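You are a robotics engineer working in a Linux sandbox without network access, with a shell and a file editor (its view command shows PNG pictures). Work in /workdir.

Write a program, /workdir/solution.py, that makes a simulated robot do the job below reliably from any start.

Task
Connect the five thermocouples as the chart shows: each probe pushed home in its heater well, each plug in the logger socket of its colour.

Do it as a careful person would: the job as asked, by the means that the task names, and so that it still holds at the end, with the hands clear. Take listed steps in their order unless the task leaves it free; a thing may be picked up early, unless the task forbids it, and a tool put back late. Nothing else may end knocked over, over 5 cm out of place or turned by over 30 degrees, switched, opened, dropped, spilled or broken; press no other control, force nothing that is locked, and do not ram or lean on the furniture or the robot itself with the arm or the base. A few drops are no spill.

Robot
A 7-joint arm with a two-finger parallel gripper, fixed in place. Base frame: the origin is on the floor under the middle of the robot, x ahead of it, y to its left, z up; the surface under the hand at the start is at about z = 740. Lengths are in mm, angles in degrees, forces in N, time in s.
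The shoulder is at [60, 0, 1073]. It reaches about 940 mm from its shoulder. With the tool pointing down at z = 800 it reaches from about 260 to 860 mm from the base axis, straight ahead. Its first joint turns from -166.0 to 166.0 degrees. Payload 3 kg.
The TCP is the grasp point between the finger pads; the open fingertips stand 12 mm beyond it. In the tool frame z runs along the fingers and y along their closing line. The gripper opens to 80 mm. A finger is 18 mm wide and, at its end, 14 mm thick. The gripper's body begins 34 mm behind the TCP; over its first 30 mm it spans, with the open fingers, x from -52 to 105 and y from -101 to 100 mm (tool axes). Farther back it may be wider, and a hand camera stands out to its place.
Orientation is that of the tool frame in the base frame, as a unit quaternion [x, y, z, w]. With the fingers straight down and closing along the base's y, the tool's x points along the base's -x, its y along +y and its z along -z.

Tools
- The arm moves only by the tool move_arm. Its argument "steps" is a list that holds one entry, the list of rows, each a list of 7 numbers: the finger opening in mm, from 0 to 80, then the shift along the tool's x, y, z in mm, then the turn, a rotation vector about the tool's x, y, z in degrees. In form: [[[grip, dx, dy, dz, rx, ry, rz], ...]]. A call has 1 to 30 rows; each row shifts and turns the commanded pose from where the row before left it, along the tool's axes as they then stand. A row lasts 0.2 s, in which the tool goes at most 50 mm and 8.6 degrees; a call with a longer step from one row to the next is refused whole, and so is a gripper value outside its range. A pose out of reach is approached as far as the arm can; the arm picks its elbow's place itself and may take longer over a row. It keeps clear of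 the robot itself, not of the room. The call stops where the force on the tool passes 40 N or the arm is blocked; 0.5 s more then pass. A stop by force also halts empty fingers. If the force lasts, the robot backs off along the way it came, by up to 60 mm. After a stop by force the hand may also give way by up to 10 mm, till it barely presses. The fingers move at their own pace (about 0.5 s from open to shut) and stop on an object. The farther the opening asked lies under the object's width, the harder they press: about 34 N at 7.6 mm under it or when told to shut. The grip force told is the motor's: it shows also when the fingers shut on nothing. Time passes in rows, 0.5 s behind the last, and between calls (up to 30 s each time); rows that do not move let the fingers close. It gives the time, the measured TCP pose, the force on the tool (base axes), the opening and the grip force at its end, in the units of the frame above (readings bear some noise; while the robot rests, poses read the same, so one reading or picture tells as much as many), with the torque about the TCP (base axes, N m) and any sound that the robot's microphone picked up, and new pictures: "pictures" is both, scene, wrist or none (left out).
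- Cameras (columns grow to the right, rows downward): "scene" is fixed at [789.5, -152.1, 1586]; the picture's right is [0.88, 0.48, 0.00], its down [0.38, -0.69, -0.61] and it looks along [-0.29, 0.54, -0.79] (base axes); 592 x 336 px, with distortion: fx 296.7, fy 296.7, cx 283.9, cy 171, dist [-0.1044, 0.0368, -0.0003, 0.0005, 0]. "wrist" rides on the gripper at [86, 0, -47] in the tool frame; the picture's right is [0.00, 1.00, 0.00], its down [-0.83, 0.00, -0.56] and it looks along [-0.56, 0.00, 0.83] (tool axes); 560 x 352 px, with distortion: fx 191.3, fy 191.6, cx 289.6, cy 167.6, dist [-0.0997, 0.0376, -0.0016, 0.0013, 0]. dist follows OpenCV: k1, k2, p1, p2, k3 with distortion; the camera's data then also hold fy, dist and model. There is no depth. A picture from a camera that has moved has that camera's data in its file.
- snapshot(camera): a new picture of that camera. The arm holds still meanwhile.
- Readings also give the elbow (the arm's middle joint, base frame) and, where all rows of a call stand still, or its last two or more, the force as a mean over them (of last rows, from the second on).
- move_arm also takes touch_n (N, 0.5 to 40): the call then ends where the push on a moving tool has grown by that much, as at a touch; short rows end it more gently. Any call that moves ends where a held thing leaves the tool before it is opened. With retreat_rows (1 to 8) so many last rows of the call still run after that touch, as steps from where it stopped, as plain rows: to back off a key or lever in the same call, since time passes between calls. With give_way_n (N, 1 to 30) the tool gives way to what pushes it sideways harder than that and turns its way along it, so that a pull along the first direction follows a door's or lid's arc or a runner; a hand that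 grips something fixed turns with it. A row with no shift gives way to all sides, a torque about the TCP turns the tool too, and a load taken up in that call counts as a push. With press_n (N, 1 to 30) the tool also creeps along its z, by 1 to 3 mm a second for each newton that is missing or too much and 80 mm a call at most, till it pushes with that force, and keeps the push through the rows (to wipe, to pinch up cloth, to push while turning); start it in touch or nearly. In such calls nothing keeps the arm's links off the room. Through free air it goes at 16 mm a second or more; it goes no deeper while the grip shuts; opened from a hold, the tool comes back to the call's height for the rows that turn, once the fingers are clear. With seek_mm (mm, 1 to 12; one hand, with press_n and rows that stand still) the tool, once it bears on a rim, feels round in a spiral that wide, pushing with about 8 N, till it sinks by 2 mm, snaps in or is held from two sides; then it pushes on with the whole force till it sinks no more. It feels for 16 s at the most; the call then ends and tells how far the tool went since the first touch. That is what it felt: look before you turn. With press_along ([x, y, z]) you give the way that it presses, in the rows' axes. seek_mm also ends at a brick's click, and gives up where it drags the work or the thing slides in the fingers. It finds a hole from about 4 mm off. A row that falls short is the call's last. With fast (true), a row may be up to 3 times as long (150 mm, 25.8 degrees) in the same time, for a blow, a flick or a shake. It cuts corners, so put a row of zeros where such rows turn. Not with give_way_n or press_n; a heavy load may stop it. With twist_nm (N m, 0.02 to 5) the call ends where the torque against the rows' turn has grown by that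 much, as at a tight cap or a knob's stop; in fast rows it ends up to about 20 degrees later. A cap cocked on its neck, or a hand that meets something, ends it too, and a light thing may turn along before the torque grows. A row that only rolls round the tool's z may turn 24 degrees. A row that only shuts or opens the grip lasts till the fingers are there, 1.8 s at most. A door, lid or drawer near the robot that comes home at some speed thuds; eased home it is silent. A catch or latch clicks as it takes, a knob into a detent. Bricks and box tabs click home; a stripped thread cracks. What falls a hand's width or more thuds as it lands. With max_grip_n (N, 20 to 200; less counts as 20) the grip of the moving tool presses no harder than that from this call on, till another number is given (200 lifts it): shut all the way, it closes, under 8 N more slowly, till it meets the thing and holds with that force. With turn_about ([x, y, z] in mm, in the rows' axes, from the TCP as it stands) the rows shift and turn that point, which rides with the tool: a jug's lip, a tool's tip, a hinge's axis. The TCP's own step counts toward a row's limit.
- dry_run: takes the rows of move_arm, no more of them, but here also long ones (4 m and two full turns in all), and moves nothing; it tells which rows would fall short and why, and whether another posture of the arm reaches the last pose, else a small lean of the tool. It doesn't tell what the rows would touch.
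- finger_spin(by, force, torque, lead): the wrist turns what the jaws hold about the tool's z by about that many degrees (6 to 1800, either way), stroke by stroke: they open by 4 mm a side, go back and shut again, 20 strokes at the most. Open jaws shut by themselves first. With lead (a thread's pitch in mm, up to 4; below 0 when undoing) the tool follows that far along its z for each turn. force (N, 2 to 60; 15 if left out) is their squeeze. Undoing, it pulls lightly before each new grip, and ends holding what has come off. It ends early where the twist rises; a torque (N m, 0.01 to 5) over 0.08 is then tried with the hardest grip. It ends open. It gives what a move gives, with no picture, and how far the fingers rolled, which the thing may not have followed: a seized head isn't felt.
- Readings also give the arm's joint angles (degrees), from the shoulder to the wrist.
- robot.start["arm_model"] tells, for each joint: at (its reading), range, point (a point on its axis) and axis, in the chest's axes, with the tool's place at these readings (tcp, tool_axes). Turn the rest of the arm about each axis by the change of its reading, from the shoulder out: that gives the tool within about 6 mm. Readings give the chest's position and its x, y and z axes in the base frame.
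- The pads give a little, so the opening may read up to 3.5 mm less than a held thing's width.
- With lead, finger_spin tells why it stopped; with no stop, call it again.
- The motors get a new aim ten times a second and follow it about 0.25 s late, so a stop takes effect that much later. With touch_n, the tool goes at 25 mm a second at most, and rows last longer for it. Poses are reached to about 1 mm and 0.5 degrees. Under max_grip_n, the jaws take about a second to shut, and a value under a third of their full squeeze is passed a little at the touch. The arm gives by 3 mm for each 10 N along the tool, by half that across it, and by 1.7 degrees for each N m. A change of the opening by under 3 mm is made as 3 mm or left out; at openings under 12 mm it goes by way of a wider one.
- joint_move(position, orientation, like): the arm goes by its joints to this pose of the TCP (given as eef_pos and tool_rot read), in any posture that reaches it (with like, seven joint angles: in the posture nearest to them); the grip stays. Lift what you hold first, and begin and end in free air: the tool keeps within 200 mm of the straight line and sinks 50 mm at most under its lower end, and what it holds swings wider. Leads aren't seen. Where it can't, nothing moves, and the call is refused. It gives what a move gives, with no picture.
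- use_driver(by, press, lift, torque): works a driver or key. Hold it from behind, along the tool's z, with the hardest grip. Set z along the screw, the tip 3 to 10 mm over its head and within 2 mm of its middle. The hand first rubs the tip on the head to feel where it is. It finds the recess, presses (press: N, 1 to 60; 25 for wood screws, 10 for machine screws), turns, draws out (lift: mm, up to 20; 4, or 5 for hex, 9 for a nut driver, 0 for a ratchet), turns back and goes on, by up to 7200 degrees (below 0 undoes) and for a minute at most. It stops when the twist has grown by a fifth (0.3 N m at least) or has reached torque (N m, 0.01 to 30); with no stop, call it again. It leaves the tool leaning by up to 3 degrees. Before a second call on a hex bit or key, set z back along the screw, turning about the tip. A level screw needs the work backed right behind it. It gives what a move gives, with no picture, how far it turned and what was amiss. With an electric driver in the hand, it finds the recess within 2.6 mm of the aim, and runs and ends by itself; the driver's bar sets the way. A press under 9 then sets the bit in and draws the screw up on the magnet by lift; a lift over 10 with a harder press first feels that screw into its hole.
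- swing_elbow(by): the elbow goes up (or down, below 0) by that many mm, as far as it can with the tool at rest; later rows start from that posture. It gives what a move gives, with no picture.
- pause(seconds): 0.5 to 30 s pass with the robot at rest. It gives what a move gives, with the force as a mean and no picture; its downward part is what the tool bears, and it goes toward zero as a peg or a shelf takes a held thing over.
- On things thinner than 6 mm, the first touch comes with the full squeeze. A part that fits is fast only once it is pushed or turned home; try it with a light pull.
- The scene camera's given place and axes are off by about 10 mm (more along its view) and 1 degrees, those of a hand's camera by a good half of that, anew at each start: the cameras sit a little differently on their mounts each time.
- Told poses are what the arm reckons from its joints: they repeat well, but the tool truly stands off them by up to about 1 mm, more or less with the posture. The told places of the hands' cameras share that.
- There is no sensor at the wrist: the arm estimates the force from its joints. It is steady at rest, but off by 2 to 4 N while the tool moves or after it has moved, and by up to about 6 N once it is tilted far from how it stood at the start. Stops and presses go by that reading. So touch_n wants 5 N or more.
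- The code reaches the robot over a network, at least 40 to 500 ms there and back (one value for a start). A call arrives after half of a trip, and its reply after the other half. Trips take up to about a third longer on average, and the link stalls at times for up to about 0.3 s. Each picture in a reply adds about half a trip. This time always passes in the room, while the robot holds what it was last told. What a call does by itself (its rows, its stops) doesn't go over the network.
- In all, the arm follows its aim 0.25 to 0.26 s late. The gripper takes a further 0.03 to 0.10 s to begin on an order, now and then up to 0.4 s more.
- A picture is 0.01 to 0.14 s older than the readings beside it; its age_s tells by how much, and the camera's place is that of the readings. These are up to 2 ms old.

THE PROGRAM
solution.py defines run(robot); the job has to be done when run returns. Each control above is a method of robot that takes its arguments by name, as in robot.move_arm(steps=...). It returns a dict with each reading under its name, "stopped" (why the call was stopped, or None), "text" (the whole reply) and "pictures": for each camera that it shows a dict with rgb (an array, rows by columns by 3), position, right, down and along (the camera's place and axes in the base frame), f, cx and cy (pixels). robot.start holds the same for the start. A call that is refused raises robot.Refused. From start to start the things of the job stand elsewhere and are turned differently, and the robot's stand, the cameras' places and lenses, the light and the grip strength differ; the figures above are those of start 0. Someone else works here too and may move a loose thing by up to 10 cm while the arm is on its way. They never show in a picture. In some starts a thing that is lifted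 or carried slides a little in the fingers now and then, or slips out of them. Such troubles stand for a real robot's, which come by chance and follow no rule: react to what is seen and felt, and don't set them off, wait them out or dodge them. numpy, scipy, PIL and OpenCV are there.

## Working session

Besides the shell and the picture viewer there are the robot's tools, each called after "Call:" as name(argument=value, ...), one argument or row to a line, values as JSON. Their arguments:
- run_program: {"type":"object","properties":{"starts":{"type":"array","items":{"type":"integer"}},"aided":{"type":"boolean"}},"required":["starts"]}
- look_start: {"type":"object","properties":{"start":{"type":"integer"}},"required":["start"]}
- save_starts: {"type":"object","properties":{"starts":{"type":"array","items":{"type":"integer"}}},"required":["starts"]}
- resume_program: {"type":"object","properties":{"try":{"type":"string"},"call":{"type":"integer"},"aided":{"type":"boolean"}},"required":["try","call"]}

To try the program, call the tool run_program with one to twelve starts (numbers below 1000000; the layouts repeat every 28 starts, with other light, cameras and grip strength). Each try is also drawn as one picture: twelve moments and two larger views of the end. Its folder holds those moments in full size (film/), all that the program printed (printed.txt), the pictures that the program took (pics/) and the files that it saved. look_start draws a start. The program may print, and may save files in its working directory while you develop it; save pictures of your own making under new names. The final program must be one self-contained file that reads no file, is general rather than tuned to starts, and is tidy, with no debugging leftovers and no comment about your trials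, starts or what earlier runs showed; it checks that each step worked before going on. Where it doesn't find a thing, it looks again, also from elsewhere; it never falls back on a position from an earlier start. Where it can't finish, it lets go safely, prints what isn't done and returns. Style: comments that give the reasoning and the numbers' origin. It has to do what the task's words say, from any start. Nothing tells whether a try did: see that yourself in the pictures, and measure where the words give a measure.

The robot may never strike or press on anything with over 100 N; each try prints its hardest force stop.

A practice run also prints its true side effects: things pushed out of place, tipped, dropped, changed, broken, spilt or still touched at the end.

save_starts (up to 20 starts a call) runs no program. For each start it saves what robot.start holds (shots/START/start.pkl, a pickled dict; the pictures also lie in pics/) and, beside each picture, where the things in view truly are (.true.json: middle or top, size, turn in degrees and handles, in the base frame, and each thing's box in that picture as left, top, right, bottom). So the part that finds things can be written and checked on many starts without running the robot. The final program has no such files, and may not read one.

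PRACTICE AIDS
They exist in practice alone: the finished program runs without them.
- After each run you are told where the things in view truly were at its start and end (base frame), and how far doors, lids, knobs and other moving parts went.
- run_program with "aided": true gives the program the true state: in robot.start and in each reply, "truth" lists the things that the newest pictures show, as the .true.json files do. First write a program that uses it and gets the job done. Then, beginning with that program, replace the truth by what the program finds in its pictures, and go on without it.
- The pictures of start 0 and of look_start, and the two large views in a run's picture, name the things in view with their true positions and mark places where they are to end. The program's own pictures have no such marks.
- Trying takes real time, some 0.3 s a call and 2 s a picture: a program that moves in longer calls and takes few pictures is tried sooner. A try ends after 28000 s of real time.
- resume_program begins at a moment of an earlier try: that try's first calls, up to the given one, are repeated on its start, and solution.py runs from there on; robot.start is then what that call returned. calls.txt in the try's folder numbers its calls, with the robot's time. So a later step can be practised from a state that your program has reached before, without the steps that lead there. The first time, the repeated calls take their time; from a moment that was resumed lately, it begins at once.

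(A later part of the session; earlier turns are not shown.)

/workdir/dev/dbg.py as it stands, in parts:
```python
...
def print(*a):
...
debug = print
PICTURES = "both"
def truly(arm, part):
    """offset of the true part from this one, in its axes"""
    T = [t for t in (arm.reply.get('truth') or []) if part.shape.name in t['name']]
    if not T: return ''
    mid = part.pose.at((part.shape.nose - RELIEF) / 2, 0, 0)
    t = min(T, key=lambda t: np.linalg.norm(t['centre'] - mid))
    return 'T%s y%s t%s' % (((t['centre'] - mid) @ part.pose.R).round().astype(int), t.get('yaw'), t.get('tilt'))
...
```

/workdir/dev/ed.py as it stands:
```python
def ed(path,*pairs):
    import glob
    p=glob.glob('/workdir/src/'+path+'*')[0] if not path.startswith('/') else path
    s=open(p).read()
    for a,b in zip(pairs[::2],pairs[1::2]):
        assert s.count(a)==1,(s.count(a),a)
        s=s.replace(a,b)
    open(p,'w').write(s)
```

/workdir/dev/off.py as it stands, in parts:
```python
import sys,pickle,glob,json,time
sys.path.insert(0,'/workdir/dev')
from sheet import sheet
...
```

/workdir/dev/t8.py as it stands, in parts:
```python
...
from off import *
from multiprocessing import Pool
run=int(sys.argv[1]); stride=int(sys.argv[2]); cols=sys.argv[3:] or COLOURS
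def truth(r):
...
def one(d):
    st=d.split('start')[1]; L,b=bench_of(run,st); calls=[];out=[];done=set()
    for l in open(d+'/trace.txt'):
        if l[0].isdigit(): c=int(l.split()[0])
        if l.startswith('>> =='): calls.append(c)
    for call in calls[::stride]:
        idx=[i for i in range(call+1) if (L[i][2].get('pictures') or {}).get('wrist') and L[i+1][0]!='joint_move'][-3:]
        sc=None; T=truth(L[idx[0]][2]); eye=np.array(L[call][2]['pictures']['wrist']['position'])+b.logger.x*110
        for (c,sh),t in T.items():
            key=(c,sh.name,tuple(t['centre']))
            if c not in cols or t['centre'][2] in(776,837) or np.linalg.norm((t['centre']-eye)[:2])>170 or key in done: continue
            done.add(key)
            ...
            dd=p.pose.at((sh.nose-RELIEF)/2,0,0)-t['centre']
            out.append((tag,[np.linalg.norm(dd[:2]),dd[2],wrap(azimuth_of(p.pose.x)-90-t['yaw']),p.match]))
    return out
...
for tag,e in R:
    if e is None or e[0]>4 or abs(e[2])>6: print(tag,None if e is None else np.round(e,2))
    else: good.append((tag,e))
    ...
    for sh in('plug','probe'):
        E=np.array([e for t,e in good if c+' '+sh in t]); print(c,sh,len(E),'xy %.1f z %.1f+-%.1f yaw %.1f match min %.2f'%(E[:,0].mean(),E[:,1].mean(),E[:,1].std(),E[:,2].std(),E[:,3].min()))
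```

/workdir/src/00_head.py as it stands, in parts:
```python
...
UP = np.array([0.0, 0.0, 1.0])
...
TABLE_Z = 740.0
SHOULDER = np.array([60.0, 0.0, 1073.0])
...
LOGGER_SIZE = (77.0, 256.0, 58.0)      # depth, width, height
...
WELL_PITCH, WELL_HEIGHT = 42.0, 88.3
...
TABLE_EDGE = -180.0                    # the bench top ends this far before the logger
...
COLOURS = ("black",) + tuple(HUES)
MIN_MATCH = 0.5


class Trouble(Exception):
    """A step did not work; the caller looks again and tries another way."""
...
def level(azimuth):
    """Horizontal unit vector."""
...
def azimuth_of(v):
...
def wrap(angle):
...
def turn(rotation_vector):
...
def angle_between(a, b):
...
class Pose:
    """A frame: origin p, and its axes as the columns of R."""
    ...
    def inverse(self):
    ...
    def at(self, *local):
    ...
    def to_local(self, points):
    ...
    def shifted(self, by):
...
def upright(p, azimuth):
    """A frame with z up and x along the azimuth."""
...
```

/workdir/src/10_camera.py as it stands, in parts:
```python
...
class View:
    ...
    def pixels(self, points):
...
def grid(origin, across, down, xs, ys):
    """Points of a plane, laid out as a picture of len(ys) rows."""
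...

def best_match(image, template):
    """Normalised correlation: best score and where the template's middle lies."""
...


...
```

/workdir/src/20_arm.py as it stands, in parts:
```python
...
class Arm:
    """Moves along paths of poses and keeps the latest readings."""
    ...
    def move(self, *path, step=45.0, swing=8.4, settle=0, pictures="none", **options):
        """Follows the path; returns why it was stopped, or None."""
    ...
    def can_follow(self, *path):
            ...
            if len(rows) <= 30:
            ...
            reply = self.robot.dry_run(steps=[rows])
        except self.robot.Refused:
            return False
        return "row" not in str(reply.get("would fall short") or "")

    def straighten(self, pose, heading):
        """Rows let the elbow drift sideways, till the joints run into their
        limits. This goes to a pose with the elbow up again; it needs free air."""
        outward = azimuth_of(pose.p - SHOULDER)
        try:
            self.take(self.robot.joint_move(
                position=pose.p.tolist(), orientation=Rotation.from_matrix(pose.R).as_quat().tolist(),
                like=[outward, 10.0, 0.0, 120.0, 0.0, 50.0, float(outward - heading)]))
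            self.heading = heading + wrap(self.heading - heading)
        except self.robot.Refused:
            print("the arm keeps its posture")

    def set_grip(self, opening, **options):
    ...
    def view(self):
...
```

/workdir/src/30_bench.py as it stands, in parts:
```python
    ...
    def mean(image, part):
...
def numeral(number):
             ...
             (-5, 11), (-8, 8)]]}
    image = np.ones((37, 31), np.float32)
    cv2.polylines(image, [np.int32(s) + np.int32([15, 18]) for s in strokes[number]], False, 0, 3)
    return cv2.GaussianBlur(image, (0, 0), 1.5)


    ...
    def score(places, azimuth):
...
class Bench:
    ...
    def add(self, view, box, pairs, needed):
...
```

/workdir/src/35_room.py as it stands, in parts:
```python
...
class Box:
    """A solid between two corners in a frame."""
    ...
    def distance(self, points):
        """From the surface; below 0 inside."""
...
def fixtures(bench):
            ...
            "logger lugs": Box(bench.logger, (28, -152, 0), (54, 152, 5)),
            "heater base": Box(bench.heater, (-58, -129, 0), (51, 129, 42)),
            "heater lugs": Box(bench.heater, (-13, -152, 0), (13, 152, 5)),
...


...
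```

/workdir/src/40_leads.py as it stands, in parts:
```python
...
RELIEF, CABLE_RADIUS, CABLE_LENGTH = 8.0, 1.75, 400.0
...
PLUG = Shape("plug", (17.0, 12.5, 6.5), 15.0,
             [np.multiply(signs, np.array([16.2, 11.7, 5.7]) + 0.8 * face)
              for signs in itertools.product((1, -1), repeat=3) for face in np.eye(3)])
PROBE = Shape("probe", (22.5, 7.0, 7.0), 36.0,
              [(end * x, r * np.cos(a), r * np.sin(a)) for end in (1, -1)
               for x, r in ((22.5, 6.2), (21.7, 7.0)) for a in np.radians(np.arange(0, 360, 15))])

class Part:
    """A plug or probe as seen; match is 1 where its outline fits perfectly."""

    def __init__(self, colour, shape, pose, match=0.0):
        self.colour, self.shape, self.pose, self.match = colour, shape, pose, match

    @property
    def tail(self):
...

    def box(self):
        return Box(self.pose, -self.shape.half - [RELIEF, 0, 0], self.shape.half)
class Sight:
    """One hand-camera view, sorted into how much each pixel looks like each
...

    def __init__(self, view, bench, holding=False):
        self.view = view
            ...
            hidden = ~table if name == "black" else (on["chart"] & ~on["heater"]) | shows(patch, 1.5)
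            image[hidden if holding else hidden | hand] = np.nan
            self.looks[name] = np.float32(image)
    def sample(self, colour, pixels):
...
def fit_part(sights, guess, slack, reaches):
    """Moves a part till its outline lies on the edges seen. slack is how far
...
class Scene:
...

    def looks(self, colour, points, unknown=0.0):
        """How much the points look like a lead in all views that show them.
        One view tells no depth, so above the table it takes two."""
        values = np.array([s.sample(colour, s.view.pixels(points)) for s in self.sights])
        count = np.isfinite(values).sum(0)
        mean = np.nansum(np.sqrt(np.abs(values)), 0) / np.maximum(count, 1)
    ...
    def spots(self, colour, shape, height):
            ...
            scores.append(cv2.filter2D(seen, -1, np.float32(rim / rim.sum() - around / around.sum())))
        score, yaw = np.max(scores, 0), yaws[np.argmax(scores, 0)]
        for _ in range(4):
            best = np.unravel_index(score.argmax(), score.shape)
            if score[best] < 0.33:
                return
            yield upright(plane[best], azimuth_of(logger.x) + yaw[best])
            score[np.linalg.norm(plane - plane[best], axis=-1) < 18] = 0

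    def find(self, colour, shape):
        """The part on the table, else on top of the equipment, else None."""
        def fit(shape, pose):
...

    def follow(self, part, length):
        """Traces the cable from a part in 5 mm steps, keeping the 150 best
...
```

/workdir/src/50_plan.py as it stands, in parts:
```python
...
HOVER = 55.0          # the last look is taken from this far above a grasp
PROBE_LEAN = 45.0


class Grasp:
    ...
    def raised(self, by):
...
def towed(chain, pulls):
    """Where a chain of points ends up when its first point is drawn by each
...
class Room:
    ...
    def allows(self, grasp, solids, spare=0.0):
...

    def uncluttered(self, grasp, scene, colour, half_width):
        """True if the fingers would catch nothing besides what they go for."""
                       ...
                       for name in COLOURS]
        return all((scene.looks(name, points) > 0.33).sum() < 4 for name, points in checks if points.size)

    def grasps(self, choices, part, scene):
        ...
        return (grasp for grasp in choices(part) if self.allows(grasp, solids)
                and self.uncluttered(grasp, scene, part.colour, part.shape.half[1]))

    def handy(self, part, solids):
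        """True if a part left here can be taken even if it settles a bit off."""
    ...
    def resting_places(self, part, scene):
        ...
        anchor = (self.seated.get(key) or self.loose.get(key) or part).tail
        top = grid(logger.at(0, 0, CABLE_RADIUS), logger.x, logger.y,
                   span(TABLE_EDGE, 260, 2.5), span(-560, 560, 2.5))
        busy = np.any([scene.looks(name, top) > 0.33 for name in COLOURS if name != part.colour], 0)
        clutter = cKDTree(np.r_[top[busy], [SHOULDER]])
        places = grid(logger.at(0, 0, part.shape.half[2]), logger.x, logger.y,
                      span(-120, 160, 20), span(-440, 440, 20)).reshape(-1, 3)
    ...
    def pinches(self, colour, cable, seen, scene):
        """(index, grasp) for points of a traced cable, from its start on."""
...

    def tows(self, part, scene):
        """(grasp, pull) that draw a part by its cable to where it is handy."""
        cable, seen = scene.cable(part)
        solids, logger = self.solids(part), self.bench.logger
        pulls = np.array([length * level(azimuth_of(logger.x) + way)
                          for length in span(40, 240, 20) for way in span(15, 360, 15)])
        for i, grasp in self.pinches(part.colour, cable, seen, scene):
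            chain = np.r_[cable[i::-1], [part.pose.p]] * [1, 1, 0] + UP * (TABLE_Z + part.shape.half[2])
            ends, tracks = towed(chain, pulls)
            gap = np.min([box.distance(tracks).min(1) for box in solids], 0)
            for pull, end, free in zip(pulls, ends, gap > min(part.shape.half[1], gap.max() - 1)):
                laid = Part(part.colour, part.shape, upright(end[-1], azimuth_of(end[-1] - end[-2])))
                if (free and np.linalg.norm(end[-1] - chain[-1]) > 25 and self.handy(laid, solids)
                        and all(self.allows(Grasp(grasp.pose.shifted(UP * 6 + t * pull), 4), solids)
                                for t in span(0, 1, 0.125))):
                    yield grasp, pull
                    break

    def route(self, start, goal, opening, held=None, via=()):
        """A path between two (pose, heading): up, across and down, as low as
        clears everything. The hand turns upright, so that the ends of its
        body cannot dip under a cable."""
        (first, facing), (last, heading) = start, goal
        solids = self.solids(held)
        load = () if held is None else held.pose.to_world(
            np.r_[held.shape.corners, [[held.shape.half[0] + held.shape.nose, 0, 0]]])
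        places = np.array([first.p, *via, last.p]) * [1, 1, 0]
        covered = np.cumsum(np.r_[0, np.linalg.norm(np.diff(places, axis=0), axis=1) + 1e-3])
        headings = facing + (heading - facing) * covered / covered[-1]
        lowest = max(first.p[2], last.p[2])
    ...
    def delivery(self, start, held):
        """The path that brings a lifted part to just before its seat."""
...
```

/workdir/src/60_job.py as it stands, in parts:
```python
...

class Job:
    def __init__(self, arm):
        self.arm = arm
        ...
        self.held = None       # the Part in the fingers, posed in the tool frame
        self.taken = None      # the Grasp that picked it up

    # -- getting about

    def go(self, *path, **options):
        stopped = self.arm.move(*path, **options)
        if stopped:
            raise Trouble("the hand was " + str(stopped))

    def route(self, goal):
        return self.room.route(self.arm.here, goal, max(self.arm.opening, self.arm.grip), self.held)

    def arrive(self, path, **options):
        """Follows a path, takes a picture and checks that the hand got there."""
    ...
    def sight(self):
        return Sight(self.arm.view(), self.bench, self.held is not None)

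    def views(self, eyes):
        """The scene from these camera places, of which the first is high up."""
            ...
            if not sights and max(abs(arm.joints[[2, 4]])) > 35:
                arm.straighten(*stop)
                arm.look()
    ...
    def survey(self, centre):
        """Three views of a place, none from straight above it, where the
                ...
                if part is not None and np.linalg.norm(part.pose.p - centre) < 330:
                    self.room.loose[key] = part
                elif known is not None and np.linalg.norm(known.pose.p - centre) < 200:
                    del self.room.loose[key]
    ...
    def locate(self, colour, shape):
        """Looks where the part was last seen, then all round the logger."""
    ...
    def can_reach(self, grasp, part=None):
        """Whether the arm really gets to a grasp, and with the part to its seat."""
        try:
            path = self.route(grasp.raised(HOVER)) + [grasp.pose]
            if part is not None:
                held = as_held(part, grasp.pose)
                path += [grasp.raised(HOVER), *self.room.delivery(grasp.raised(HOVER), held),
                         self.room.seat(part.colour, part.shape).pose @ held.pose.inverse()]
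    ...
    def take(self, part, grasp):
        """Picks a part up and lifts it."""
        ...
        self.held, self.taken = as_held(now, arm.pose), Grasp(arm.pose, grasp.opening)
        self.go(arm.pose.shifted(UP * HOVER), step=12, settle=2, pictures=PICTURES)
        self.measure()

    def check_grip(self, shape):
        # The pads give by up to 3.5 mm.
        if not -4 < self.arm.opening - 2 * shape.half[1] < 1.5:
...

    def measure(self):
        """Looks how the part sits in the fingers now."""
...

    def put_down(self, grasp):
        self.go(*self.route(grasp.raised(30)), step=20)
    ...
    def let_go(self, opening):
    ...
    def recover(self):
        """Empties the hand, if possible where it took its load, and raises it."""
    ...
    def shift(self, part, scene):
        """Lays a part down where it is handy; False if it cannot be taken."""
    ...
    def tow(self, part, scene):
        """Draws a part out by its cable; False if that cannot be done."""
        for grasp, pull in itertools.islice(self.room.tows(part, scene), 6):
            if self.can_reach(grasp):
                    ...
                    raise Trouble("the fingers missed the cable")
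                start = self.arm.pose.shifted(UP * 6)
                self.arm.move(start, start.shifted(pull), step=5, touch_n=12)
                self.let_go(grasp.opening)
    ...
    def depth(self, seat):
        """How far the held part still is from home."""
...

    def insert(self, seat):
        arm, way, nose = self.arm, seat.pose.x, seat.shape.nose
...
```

View /workdir/v/a.png

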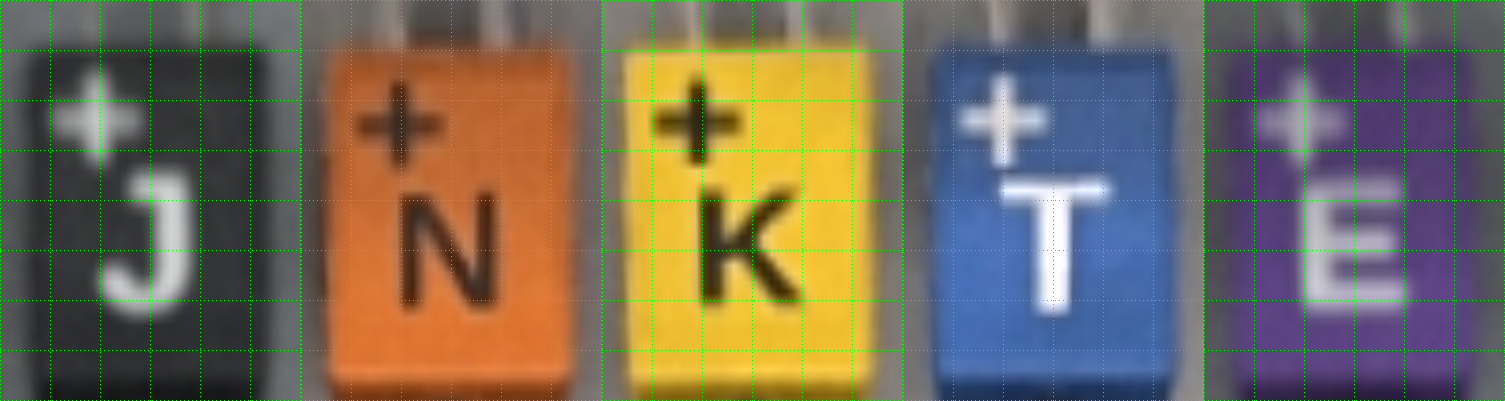

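```bash
cd /workdir && python3 - <<'E'
import sys; sys.path.insert(0,'/workdir/dev')
from ed import ed
ed('00','''MIN_MATCH = 0.5
''','''MIN_MATCH = 0.5            # true outlines score 0.5 to 0.9
MIN_IMPRINT = 0.62         # a plug's print, read the right way round, scores more
''')
ed('10','''def best_match(''','''def lettering(strokes, size, scale, thickness):
    """A template of white strokes, given from its middle, blurred as by the camera."""
    image = np.zeros(size, np.float32)
    middle = np.array(size[::-1]) // 2
    cv2.polylines(image, [np.int32(np.multiply(s, scale) + middle) for s in strokes], False, 1, thickness)
    return cv2.GaussianBlur(image, (0, 0), 1.5)


def best_match(''')
ed('30','''    image = np.ones((37, 31), np.float32)
    cv2.polylines(image, [np.int32(s) + np.int32([15, 18]) for s in strokes[number]], False, 0, 3)
    return cv2.GaussianBlur(image, (0, 0), 1.5)
''','''    return 1 - lettering(strokes[number], (37, 31), 1, 3)
''')
ed('35','''            "heater base"''','''            "cord outlet": Box(bench.logger, (depth, width / 2, 0), (depth + 42, width / 2 + 26, 8)),
            "heater base"''')
ed('20','''    def straighten(self, pose, heading):
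        """Rows let the elbow drift sideways, till the joints run into their
        limits. This goes to a pose with the elbow up again; it needs free air."""
        outward = azimuth_of(pose.p - SHOULDER)
''','''    def repose(self, pose, heading, roll=0.0):
        """Rows let the elbow drift sideways, till the joints run into their
        limits. This goes to a pose with the elbow up and the forearm rolled
        about as asked; it needs free air."""
        outward = azimuth_of(pose.p - SHOULDER)
''','''like=[outward, 10.0, 0.0, 120.0, 0.0, 50.0, float(outward - heading)]))''',
'''like=[outward, 15.0, 0.0, 120.0, float(roll), 40.0, float(outward - heading - roll)]))''')
ed('40','''

class Part:''','''
# The top of a plug bears a + and the thermocouple type that goes with its
# colour: (white or dark ink, strokes), in mm with the pins pointing up.
PLUS = [[(-9, -8), (-1, -8)], [(-5, -12), (-5, -4)]]
LETTERS = {"black": (1, [[(-1, -1), (3, -1), (3, 8), (0, 10), (-4, 8)]]),
           "orange": (-1, [[(-4, 10), (-4, 0), (4, 10), (4, 0)]]),
           "yellow": (-1, [[(-4, -1), (-4, 10)], [(3, -1), (-2, 4), (4, 10)]]),
           "blue": (1, [[(-4, -1), (4, -1)], [(0, -1), (0, 10)]]),
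           "purple": (1, [[(4, -1), (-4, -1), (-4, 10), (4, 10)], [(-4, 4.5), (3, 4.5)]])}
FREE_ENOUGH = 200.0


class Part:''',
'''    """A plug or probe as seen; match is 1 where its outline fits perfectly."""
''','''    """A plug or probe as seen. match is 1 where its outline fits perfectly;
    free is the length from its nose on that no other lead lies on."""
''','''pose, match

    @property''','''pose, match
        self.free = FREE_ENOUGH

    @property''',
'def __init__(self, view, bench, holding=False):','def __init__(self, view, bench):',
'image[hidden if holding else hidden | hand]','image[hidden | hand]',
'''    def looks(self, colour, points, unknown=0.0):
        """How much the points look like a lead in all views that show them.
        One view tells no depth, so above the table it takes two."""
        values = np.array([s.sample(colour, s.view.pixels(points)) for s in self.sights])
''','''    def looks(self, colour, points, unknown=0.0, beside=None):
        """How much the points look like a lead in all views that show them
        (beside a box, if one is given). One view tells no depth, so above the
        table it takes two."""
        values = np.array([s.sample(colour, s.view.pixels(points)) for s in self.sights])
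        if beside is not None:
            eyes = [s.view.pose.p for s in self.sights]
            values[np.isfinite([beside.depth(eye, points - eye, 2.0) for eye in eyes])] = np.nan
''','''        score, yaw = np.max(scores, 0), yaws[np.argmax(scores, 0)]
        for _ in range(4):
            best = np.unravel_index(score.argmax(), score.shape)
            if score[best] < 0.33:
                return
            yield upright(plane[best], azimuth_of(logger.x) + yaw[best])
            score[np.linalg.norm(plane - plane[best], axis=-1) < 18] = 0
''','''        scores = np.array(scores)
        for _ in range(8):
            k, row, column = np.unravel_index(scores.argmax(), scores.shape)
            if scores[k, row, column] < 0.3:
                return
            yield upright(plane[row, column], azimuth_of(logger.x) + yaws[k])
            alike = np.abs(wrap(2 * (yaws - yaws[k]))) < 90
            scores[alike[:, None, None] & (np.linalg.norm(plane - plane[row, column], axis=-1) < 18)] = 0
''')
s=open('src/40_leads.py').read()
i=s.index('    def find('); j=s.index('    def follow(')
s=s[:i]+'''    def fit(self, colour, shape, pose):
        slack = (9, 9, 6, 2 if shape is PLUG else 0.01, 12 if pose.p[2] > TABLE_Z + 15 else 2, 20)
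        part = fit_part(self.sights, Part(colour, shape, pose), slack, (4, 3, 2, 1.5))
        # Shading biases the height by up to 2.5 mm; what is that near the table lies on it.
        flat = upright(part.pose.p * [1, 1, 0] + UP * (TABLE_Z + shape.half[2]), azimuth_of(part.pose.x))
        if abs(part.pose.p[2] - flat.p[2]) < 3 and angle_between(part.pose.z, UP) < 4:
            part = fit_part(self.sights, Part(colour, shape, flat), (3, 3, 0.01, 0.01, 0.01, 3), (2, 1.5))
        return part

    def find(self, colour, shape):
        """The part on the table, else on top of the equipment, else None."""
        other = PROBE if shape is PLUG else PLUG
        for floor in (0.0, LOGGER_SIZE[2], WELL_HEIGHT, 20.0, 41.0):
            spots = list(self.spots(colour, shape, floor + shape.half[2]))
            fits = [self.fit(colour, shape, pose) for pose in spots]
            if shape is PLUG:
                read = [(self.imprint(way), way) for part in fits if part.match > 0.35
                        for way in (part, part.reversed())]
                read = [(score + way.match, way) for score, way in read if score > MIN_IMPRINT]
                if read:
                    return max(read, key=lambda pair: pair[0])[1]
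                on_edge = Pose(UP * (shape.half[1] - shape.half[2]), turn([90, 0, 0]))
                fits += [self.fit(colour, shape, pose @ on_edge) for pose in spots]
            for part in sorted(fits, key=lambda part: -part.match):
                if (part.match > MIN_MATCH and part.pose.p[2] > TABLE_Z + 2
                        and part.match > self.fit(colour, other, part.pose).match):
                    return max((part, part.reversed()), key=self.tail_evidence)
        return None

    def imprint(self, plug, play=1.5):
        """How well a plug's upper face shows its print, in the two best views."""
        ink, letter = LETTERS[plug.colour]
        template = ink * lettering(PLUS + letter, (55, 39), 2, 4)
        face = grid(plug.pose.at(0, 0, PLUG.half[2]), -plug.pose.y, -plug.pose.x,
                    span(-9.5 - play, 9.5 + play, 0.5), span(-13.5 - play, 13.5 + play, 0.5))
        return float(np.mean(sorted(best_match(s.view.at(face).mean(-1), template)[0]
                                    for s in self.sights)[-2:]))

    def tail_evidence(self, part):
        """The body is the same both ways; the black strain relief and the
        cable behind it mark its back end."""
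        relief = part.tail + part.pose.x * np.array([[2.0], [4.0]])
        return self.looks("black", relief, 0.4).mean() + 3 * self.follow(part, 60)[1].mean()

'''+s[j:].rstrip()+'''

    def free_length(self, part):
        """The length from the nose to the first lead that lies on top: at a
        crossing the upper colour is the one seen."""
        half, nose = part.shape.half, part.shape.nose
        xs = span(half[0] + nose, -half[0] - RELIEF, 1.0)
        ridge = part.pose.p + xs[:, None] * part.pose.x + UP * np.where(abs(xs) < half[0], half[2] + 2, 4)[:, None]
        cable, seen = self.follow(part, FREE_ENOUGH - len(xs))
        stations = span(0, len(cable) - 1, 0.2)
        line = np.r_[ridge, np.stack([np.interp(stations, np.arange(len(cable)), c) for c in cable.T], 1) + UP]
        others = {name: self.looks(name, line) for name in COLOURS if name != part.colour}
        if "black" in others:
            others["black"][:len(xs) + 3] = 0      # print, relief and shadows are dark, too
        above = np.flatnonzero(np.max(list(others.values()), 0) > self.looks(part.colour, line) + 0.3)
        return float(above[0]) if len(above) else FREE_ENOUGH


'''
s=s.replace('''    def box(self):''','''    def reversed(self):
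        return Part(self.colour, self.shape, self.pose @ upright(np.zeros(3), 180), self.match)

    def box(self):''').replace('cable, seen = self.follow(part, FREE_ENOUGH','cable, _ = self.follow(part, FREE_ENOUGH')
open('src/40_leads.py','w').write(s)

ed('50','''    def uncluttered(self, grasp, scene, colour, half_width):''','''    def uncluttered(self, grasp, scene, colour, half_width, body=None):''',
'''        return all((scene.looks(name, points) > 0.33).sum() < 4 for name, points in checks if points.size)
''','''        return all((scene.looks(name, points, beside=body if name == colour else None) > 0.33).sum() < 4
                   for name, points in checks if points.size)

    def clutter(self, scene, colours):
        """The points of the table that leads of these colours lie on."""
        logger = self.bench.logger
        top = grid(logger.at(0, 0, CABLE_RADIUS), logger.x, logger.y,
                   span(TABLE_EDGE, 260, 2.5), span(-560, 560, 2.5))
        return np.r_[top[np.any([scene.looks(name, top) > 0.33 for name in colours], 0)], [SHOULDER]]
''','part.colour, part.shape.half[1]))','part.colour, part.shape.half[1], part.box()))',
'''        top = grid(logger.at(0, 0, CABLE_RADIUS), logger.x, logger.y,
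                   span(TABLE_EDGE, 260, 2.5), span(-560, 560, 2.5))
        busy = np.any([scene.looks(name, top) > 0.33 for name in COLOURS if name != part.colour], 0)
        clutter = cKDTree(np.r_[top[busy], [SHOULDER]])
''','''        clutter = cKDTree(self.clutter(scene, set(COLOURS) - {part.colour}))
''')
s=open('src/50_plan.py').read()
i=s.index('    def tows('); j=s.index('    def route(')
s=s[:i]+'''    def tows(self, part, scene):
        """(grasp, pull) that draw a part by its cable, the most promising first."""
        cable, seen = scene.cable(part)
        solids, logger = self.solids(part), self.bench.logger
        pulls = np.array([length * level(azimuth_of(logger.x) + way)
                          for length in span(40, 260, 20) for way in span(15, 360, 15)])
        busy, width = self.clutter(scene, COLOURS), part.shape.half[1]
        plans = []
        for i, grasp in list(self.pinches(part.colour, cable, seen, scene))[:16:2]:
            chain = np.r_[cable[i::-1], [part.pose.p]] * [1, 1, 0] + UP * (TABLE_Z + part.shape.half[2])
            clutter = cKDTree(busy[(cKDTree(chain).query(busy)[0] > 12) & (part.box().distance(busy) > 16)])
            ends, tracks = towed(chain, pulls)
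            # In mm of pulling: what scrapes along the equipment, runs over other
            # leads or ends near them; a far pinch makes the outcome less sure.
            steps = np.linalg.norm(np.diff(tracks, axis=1, prepend=tracks[:, :1]), axis=-1)
            scrape = np.maximum(width + 3 - np.min([box.distance(tracks) for box in self.fixed], 0), 0)
            crossing = clutter.query(tracks)[0] < width
            cost = (np.linalg.norm(pulls, axis=1) + 2 * i + (steps * (0.4 * scrape + 1.5 * crossing)).sum(1)
                    + 8 * np.maximum(36 - clutter.query(ends[:, -1])[0], 0))
            for k in [k for k in np.argsort(cost) if steps[k].sum() > 45][:40]:
                laid = Part(part.colour, part.shape, upright(ends[k, -1], azimuth_of(ends[k, -1] - ends[k, -2])))
                if logger.to_local(laid.pose.p)[0] > TABLE_EDGE + 70:
                    plans.append((cost[k] + 200 * (not self.handy(laid, solids)), len(plans), grasp, pulls[k], laid))
        for _, _, grasp, pull, laid in sorted(plans):
            if all(self.allows(Grasp(grasp.pose.shifted(UP * TOW_HEIGHT + t * pull), 4), solids)
                   for t in span(0, 1, 0.125)):
                yield grasp, pull, laid

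'''+s[j:]
s=s.replace('PROBE_LEAN = 45.0\n','PROBE_LEAN = 45.0\nTOW_HEIGHT = 8.0      # fingers that draw a cable pass over other cables\n')
open('src/50_plan.py','w').write(s)

ed('60','''        self.taken = None      # the Grasp that picked it up
''','''        self.taken = None      # the Grasp that picked it up
        self.tries = dict.fromkeys(itertools.product(COLOURS, (PLUG, PROBE)), 0)
''','Sight(self.arm.view(), self.bench, self.held is not None)','Sight(self.arm.view(), self.bench)',
'arm.straighten(*stop)','arm.repose(*stop)',
'''                    self.room.loose[key] = part
''','''                    part.free = scene.free_length(part)
                    self.room.loose[key] = part
''','''        path = self.route(grasp.raised(HOVER))
        self.arm.grip = grasp.opening
        self.arrive(path)
''','''        arm, pose = self.arm, grasp.pose
        path = self.route(grasp.raised(HOVER))
        # Fingers that point away from the robot bend the wrist back to its
        # limit, unless the forearm is rolled over first.
        away = wrap(azimuth_of(pose.z) - azimuth_of(pose.p - SHOULDER))
        if angle_between(pose.z, -UP) > 40 and abs(away) < 45 and np.linalg.norm(pose.p - SHOULDER) < 830:
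            high, heading = grasp.raised(TABLE_Z + 230 - pose.p[2])
            if arm.repose(high, heading, 135 if heading < azimuth_of(pose.p - SHOULDER) else -135):
                path = [grasp.raised(HOVER)]
        arm.grip = grasp.opening
        self.arrive(path)
''','''        if stopped:
            short = self.arm.pose.p[2] - pose.p[2]
            self.arm.move(self.arm.pose.shifted(UP * 0.6))
            if short > 4.5:
                raise Trouble("the fingers came down on something")
''','''        if self.arm.pose.p[2] > pose.p[2] + 4.5:
            raise Trouble("the fingers did not get all the way down")
        if stopped:
            self.arm.move(self.arm.pose.shifted(UP * 0.6))
''','''settle=2, pictures=PICTURES)
        self.measure()

    def check_grip''','''settle=2, pictures=PICTURES)
        self.check_grip(part.shape)
        debug("held", truly(arm, self.held, True))

    def check_grip''',
'''        for grasp, pull in itertools.islice''','''        for grasp, pull, laid in itertools.islice''',
'''                start = self.arm.pose.shifted(UP * 6)
''','''                start = self.arm.pose.shifted(UP * TOW_HEIGHT)
                self.room.loose[part.colour, part.shape] = laid
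''')
ed('20','''            self.heading = heading + wrap(self.heading - heading)
        except self.robot.Refused:
            print("the arm keeps its posture")
''','''        except self.robot.Refused:
            return False
        self.heading = heading + wrap(self.heading - heading)
        return True
''','it needs free air."""','it needs free air. False if the arm cannot."""')
s=open('src/60_job.py').read()
i=s.index('    def measure('); j=s.index('    def put_down(')
s=s[:i]+s[j:]
i=s.index('    def insert(')
s=s[:i]+'''    def enter(self, seat, home):
        """Gets the nose into its hole; returns how far off the aim that was.

        A part pivots easily between the pads, so its nose may be off in the
        plane between them, and rubbing it about would only pivot it more.
        It is set down lightly at one place after another instead."""
        arm, way, nose = self.arm, seat.pose.x, seat.shape.nose
        for swung, sideways in TOUCHES:
            offset = swung * np.cross(home.y, way) + sideways * home.y
            arm.move(home.shifted(offset - way * (nose + 5)), step=5, touch_n=9)
            arm.move(home.shifted(offset - way * (nose + 3)), home.shifted(offset - way * 0.4 * nose),
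                     step=1.5, touch_n=8)
            self.check_grip(seat.shape)
            debug("entered", swung, sideways, round(nose - self.depth(seat), 1), (arm.force @ seat.pose.R).round(1))
            if self.depth(seat) < 0.7 * nose:
                return offset
            self.go(arm.pose.shifted(-way * 4))
        raise Trouble("its hole was not found")

    def insert(self, seat):
        arm, way, nose = self.arm, seat.pose.x, seat.shape.nose
        self.arrive(self.room.delivery(arm.here, self.held), step=20, touch_n=SNAG_FORCE)
        debug("held", truly(arm, self.held, True))
        home = seat.pose @ self.held.pose.inverse()
        before = home.shifted(-way * (nose + 14))
        self.go(before, step=10, touch_n=SNAG_FORCE, pictures=PICTURES)
        arm.heard = ""
        try:
            # On the way in the hand comes back over the hole, which sets the part straight.
            beyond = home.shifted(0.3 * self.enter(seat, home) + way * 14)
            # Push fits take up to 25 N, and the reading may be 6 N off.
            for force in (22, 35):
                arm.move(beyond, step=1.4, touch_n=force, pictures=PICTURES)
                debug("pushed", round(self.depth(seat), 1), (arm.force @ seat.pose.R).round(1), arm.heard)
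                if "snap" in arm.heard:
                    return self.let_go(2 * seat.shape.half[1] + 9)
            raise Trouble("it did not snap home")
        except Trouble:
            arm.move(before, step=4)
            raise

    def next_part(self, shape):
        """The part to see to next, or None. One under another lead would drag
        that along, so it waits. Else the plugs nearest the logger go first,
        and the probes in reverse, as the last cable laid lies on top."""
        def awkwardness(key):
            part, seated = self.room.loose.get(key), list(self.room.seated)
            if part is None:
                return FREE_ENOUGH + 20 * self.tries[key]
            turn_order = (abs(self.bench.logger.to_local(part.pose.p)[1]) / 6 if shape is PLUG
                          else -12 * seated.index((key[0], PLUG)))
            return FREE_ENOUGH - part.free + turn_order + 20 * max(self.tries[key] - 1, 0)

        return min(((colour, shape) for colour in COLOURS
                    if (colour, shape) not in self.room.seated and self.tries[colour, shape] < MAX_TRIES
                    and (shape is PLUG or (colour, PLUG) in self.room.seated)), key=awkwardness, default=None)

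    def advance(self, part, scene):
        """One step with a part: seats it, or else makes it handy."""
        key = (part.colour, part.shape)
        debug("==", part.colour, part.shape.name, self.bench.logger.to_local(part.pose.p).round(), round(wrap(azimuth_of(part.pose.x) - azimuth_of(self.bench.logger.x))), round(part.match, 2), "free", part.free, truly(self.arm, part))
        # A cable across a plug's front would ride along on it.
        ready = part.shape is PROBE or (part.free > 45 and scene.imprint(part) > MIN_IMPRINT)
        for grasp in itertools.islice(self.room.grasps(working_grasps, part, scene), 4 * ready):
            if self.can_reach(grasp, part):
                seat = self.room.seat(*key)
                self.take(part, grasp)
                self.insert(seat)
                self.room.seated[key] = seat
                del self.room.loose[key]
                return
        if not (part.shape is PROBE and self.shift(part, scene) or self.tow(part, scene)):
            raise Trouble("there is no way to take it")

    def seat_all(self, shape):
        put_off = set()
        while (key := self.next_part(shape)) is not None:
            try:
                part, scene = self.locate(*key)
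                if key not in put_off and self.next_part(shape) != key and part.free < FREE_ENOUGH:
                    put_off.add(key)
                    continue
                self.advance(part, scene)
            except Trouble as trouble:
                print(f"{key[0]} {shape.name}: {trouble}")
                self.recover()
            self.tries[key] += 1
            put_off.clear()

    def run(self):
        logger = self.bench.logger
        for side in (-1, 1):
            self.survey(logger.at(60, side * 280, 0))
        # All plugs first: a connected lead hangs across the sockets beside its own.
        for shape in (PLUG, PROBE):
            self.seat_all(shape)
        self.views([logger.at(*eye) for eye in ((-130, 0, 310), (-110, 60, 210), (-110, -60, 210), (20, -60, 260), (20, 60, 260))])
        self.views([logger.at(-150, 0, 330)])
        print("seated", len(self.room.seated))


def run(robot):
    Job(Arm(robot)).run()
'''
s=s.replace('''
class Job:''','''
MAX_TRIES = 7
SNAG_FORCE = 14.0          # well over the 6 N by which the reading drifts
# Where to try a nose: (in the plane between the pads, across it). A hole
# takes it from about 1.2 mm off.
TOUCHES = ([(0, 0), (2, 0), (-2, 0), (4, 0), (-4, 0), (6, 0), (-6, 0)]
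           + list(itertools.product((1, -1), (1.7, -1.7))) + [(8, 0), (-8, 0), (10, 0), (-10, 0)])


class Job:''',1)
open('src/60_job.py','w').write(s)
ed('/workdir/dev/dbg.py','def truly(arm, part):','def truly(arm, part, held=False):',"    mid = part.pose.at(","    if held: part = Part(part.colour, part.shape, arm.pose @ part.pose)\n    mid = part.pose.at(")
ed('/workdir/dev/t8.py',"wrap(azimuth_of(p.pose.x)-90-t['yaw']),p.match]","wrap(azimuth_of(p.pose.x)-90-t['yaw'])*(sh is PLUG),p.match,sc.imprint(p) if sh is PLUG else 0,sc.imprint(p.reversed()) if sh is PLUG else 0,sc.free_length(p)]","or abs(e[2])>6:","or abs(e[2])>6 or e[6]<200:","E[:,3].min()))","E[:,3].min()),E[:,4].min().round(2),E[:,5].max().round(2))","from multiprocessing import Pool","from multiprocessing import Pool\nnp.set_printoptions(suppress=True)")
E
cd dev; time OMP_NUM_THREADS=1 python3 t8.py 13 1
```

```text
0:189 purple plug [ 142. -187.   12.] t90 [  2.38   0.23 154.6    0.89   0.14   0.48 200.  ]
11:382 blue probe [-35. 370.   7.] t90 [  0.24  -0.     0.     0.89   0.     0.   168.  ]
5:24 black plug [118. 177.   6.] t90 [  3.99   3.71  10.44   0.54   0.77   0.27 200.  ]
6:21 black probe [ -4. 233.   7.] t90 [ 0.8 -0.   0.   0.9  0.   0.   0. ]
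7:33 black plug [ 30. 227.   7.] t88 [  1.07  -0.5    0.02   0.59   0.94   0.37 117.  ]
7:33 black probe [ 81. 238.   7.] t90 [  2.08  -0.     0.     0.78   0.     0.   172.  ]
7:91 purple plug [  -5. -193.    6.] t90 [  0.8    0.5    0.04   0.85   0.92   0.29 170.  ]
7:91 purple probe [  24. -227.    7.] t90 [  1.45  -0.    -0.     0.9    0.     0.   146.  ]
7:107 purple probe [  29. -227.    7.] t90 [ 0.63 -0.    0.    0.89  0.    0.   98.  ]
7:233 black plug [ 46. 203.   6.] t90 [1.23 0.5  2.11 0.49 0.78 0.42 3.  ]
7:256 orange plug [199. 289.   6.] t90 [0.8  0.5  0.73 0.87 0.85 0.29 0.  ]
7:309 yellow plug [131.  66.  94.] t90 [  1.36   0.98 179.47   0.81  -0.11   0.27 200.  ]
8:37 orange plug [ 73. 292.   6.] t90 [2.49 0.5  0.2  0.68 0.77 0.36 1.  ]
8:197 blue plug [-48. 105.  16.] t58 [ 1.31  2.78  0.17  0.69  0.52  0.36 61.  ]
8:240 blue plug [-48. 109.  16.] t61 [ 4.    1.18 -2.81  0.56  0.55  0.46  9.  ]
8:464 blue plug [-32. 104.  13.] t66 None
8:464 blue probe [-99. 117.   8.] t84 [  2.58  -1.     0.     0.89   0.     0.   150.  ]
8:481 blue plug [-32. 105.  13.] t66 [ 3.69 -1.71  8.83  0.61  0.6   0.36 39.  ]
9:70 purple probe [  47. -240.    7.] t90 [ 1.05 -0.    0.    0.88  0.    0.    0.  ]
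black plug 28 xy 1.3 z 0.4+-0.3 yaw 0.5 match min 0.58 0.86 0.44
black probe 30 xy 1.2 z -0.0+-0.0 yaw 0.0 match min 0.78 0.0 0.0
yellow plug 8 xy 1.6 z 0.5+-0.0 yaw 0.5 match min 0.85 0.89 0.21
yellow probe 28 xy 1.3 z 0.0+-0.0 yaw 0.0 match min 0.88 0.0 0.0
orange plug 15 xy 1.1 z 0.4+-0.2 yaw 0.4 match min 0.60 0.92 0.4
orange probe 34 xy 1.1 z 0.1+-0.6 yaw 0.0 match min 0.62 0.0 0.0
blue plug 10 xy 1.0 z 0.2+-0.5 yaw 0.6 match min 0.75 0.86 0.4
blue probe 18 xy 1.3 z 0.2+-0.8 yaw 0.0 match min 0.74 0.0 0.0
purple plug 11 xy 1.4 z 0.1+-1.1 yaw 1.6 match min 0.69 0.67 0.4
purple probe 21 xy 1.6 z -0.0+-0.0 yaw 0.0 match min 0.86 0.0 0.0
real	1m30.849s
user	2m36.349s
sys	0m2.839s
```

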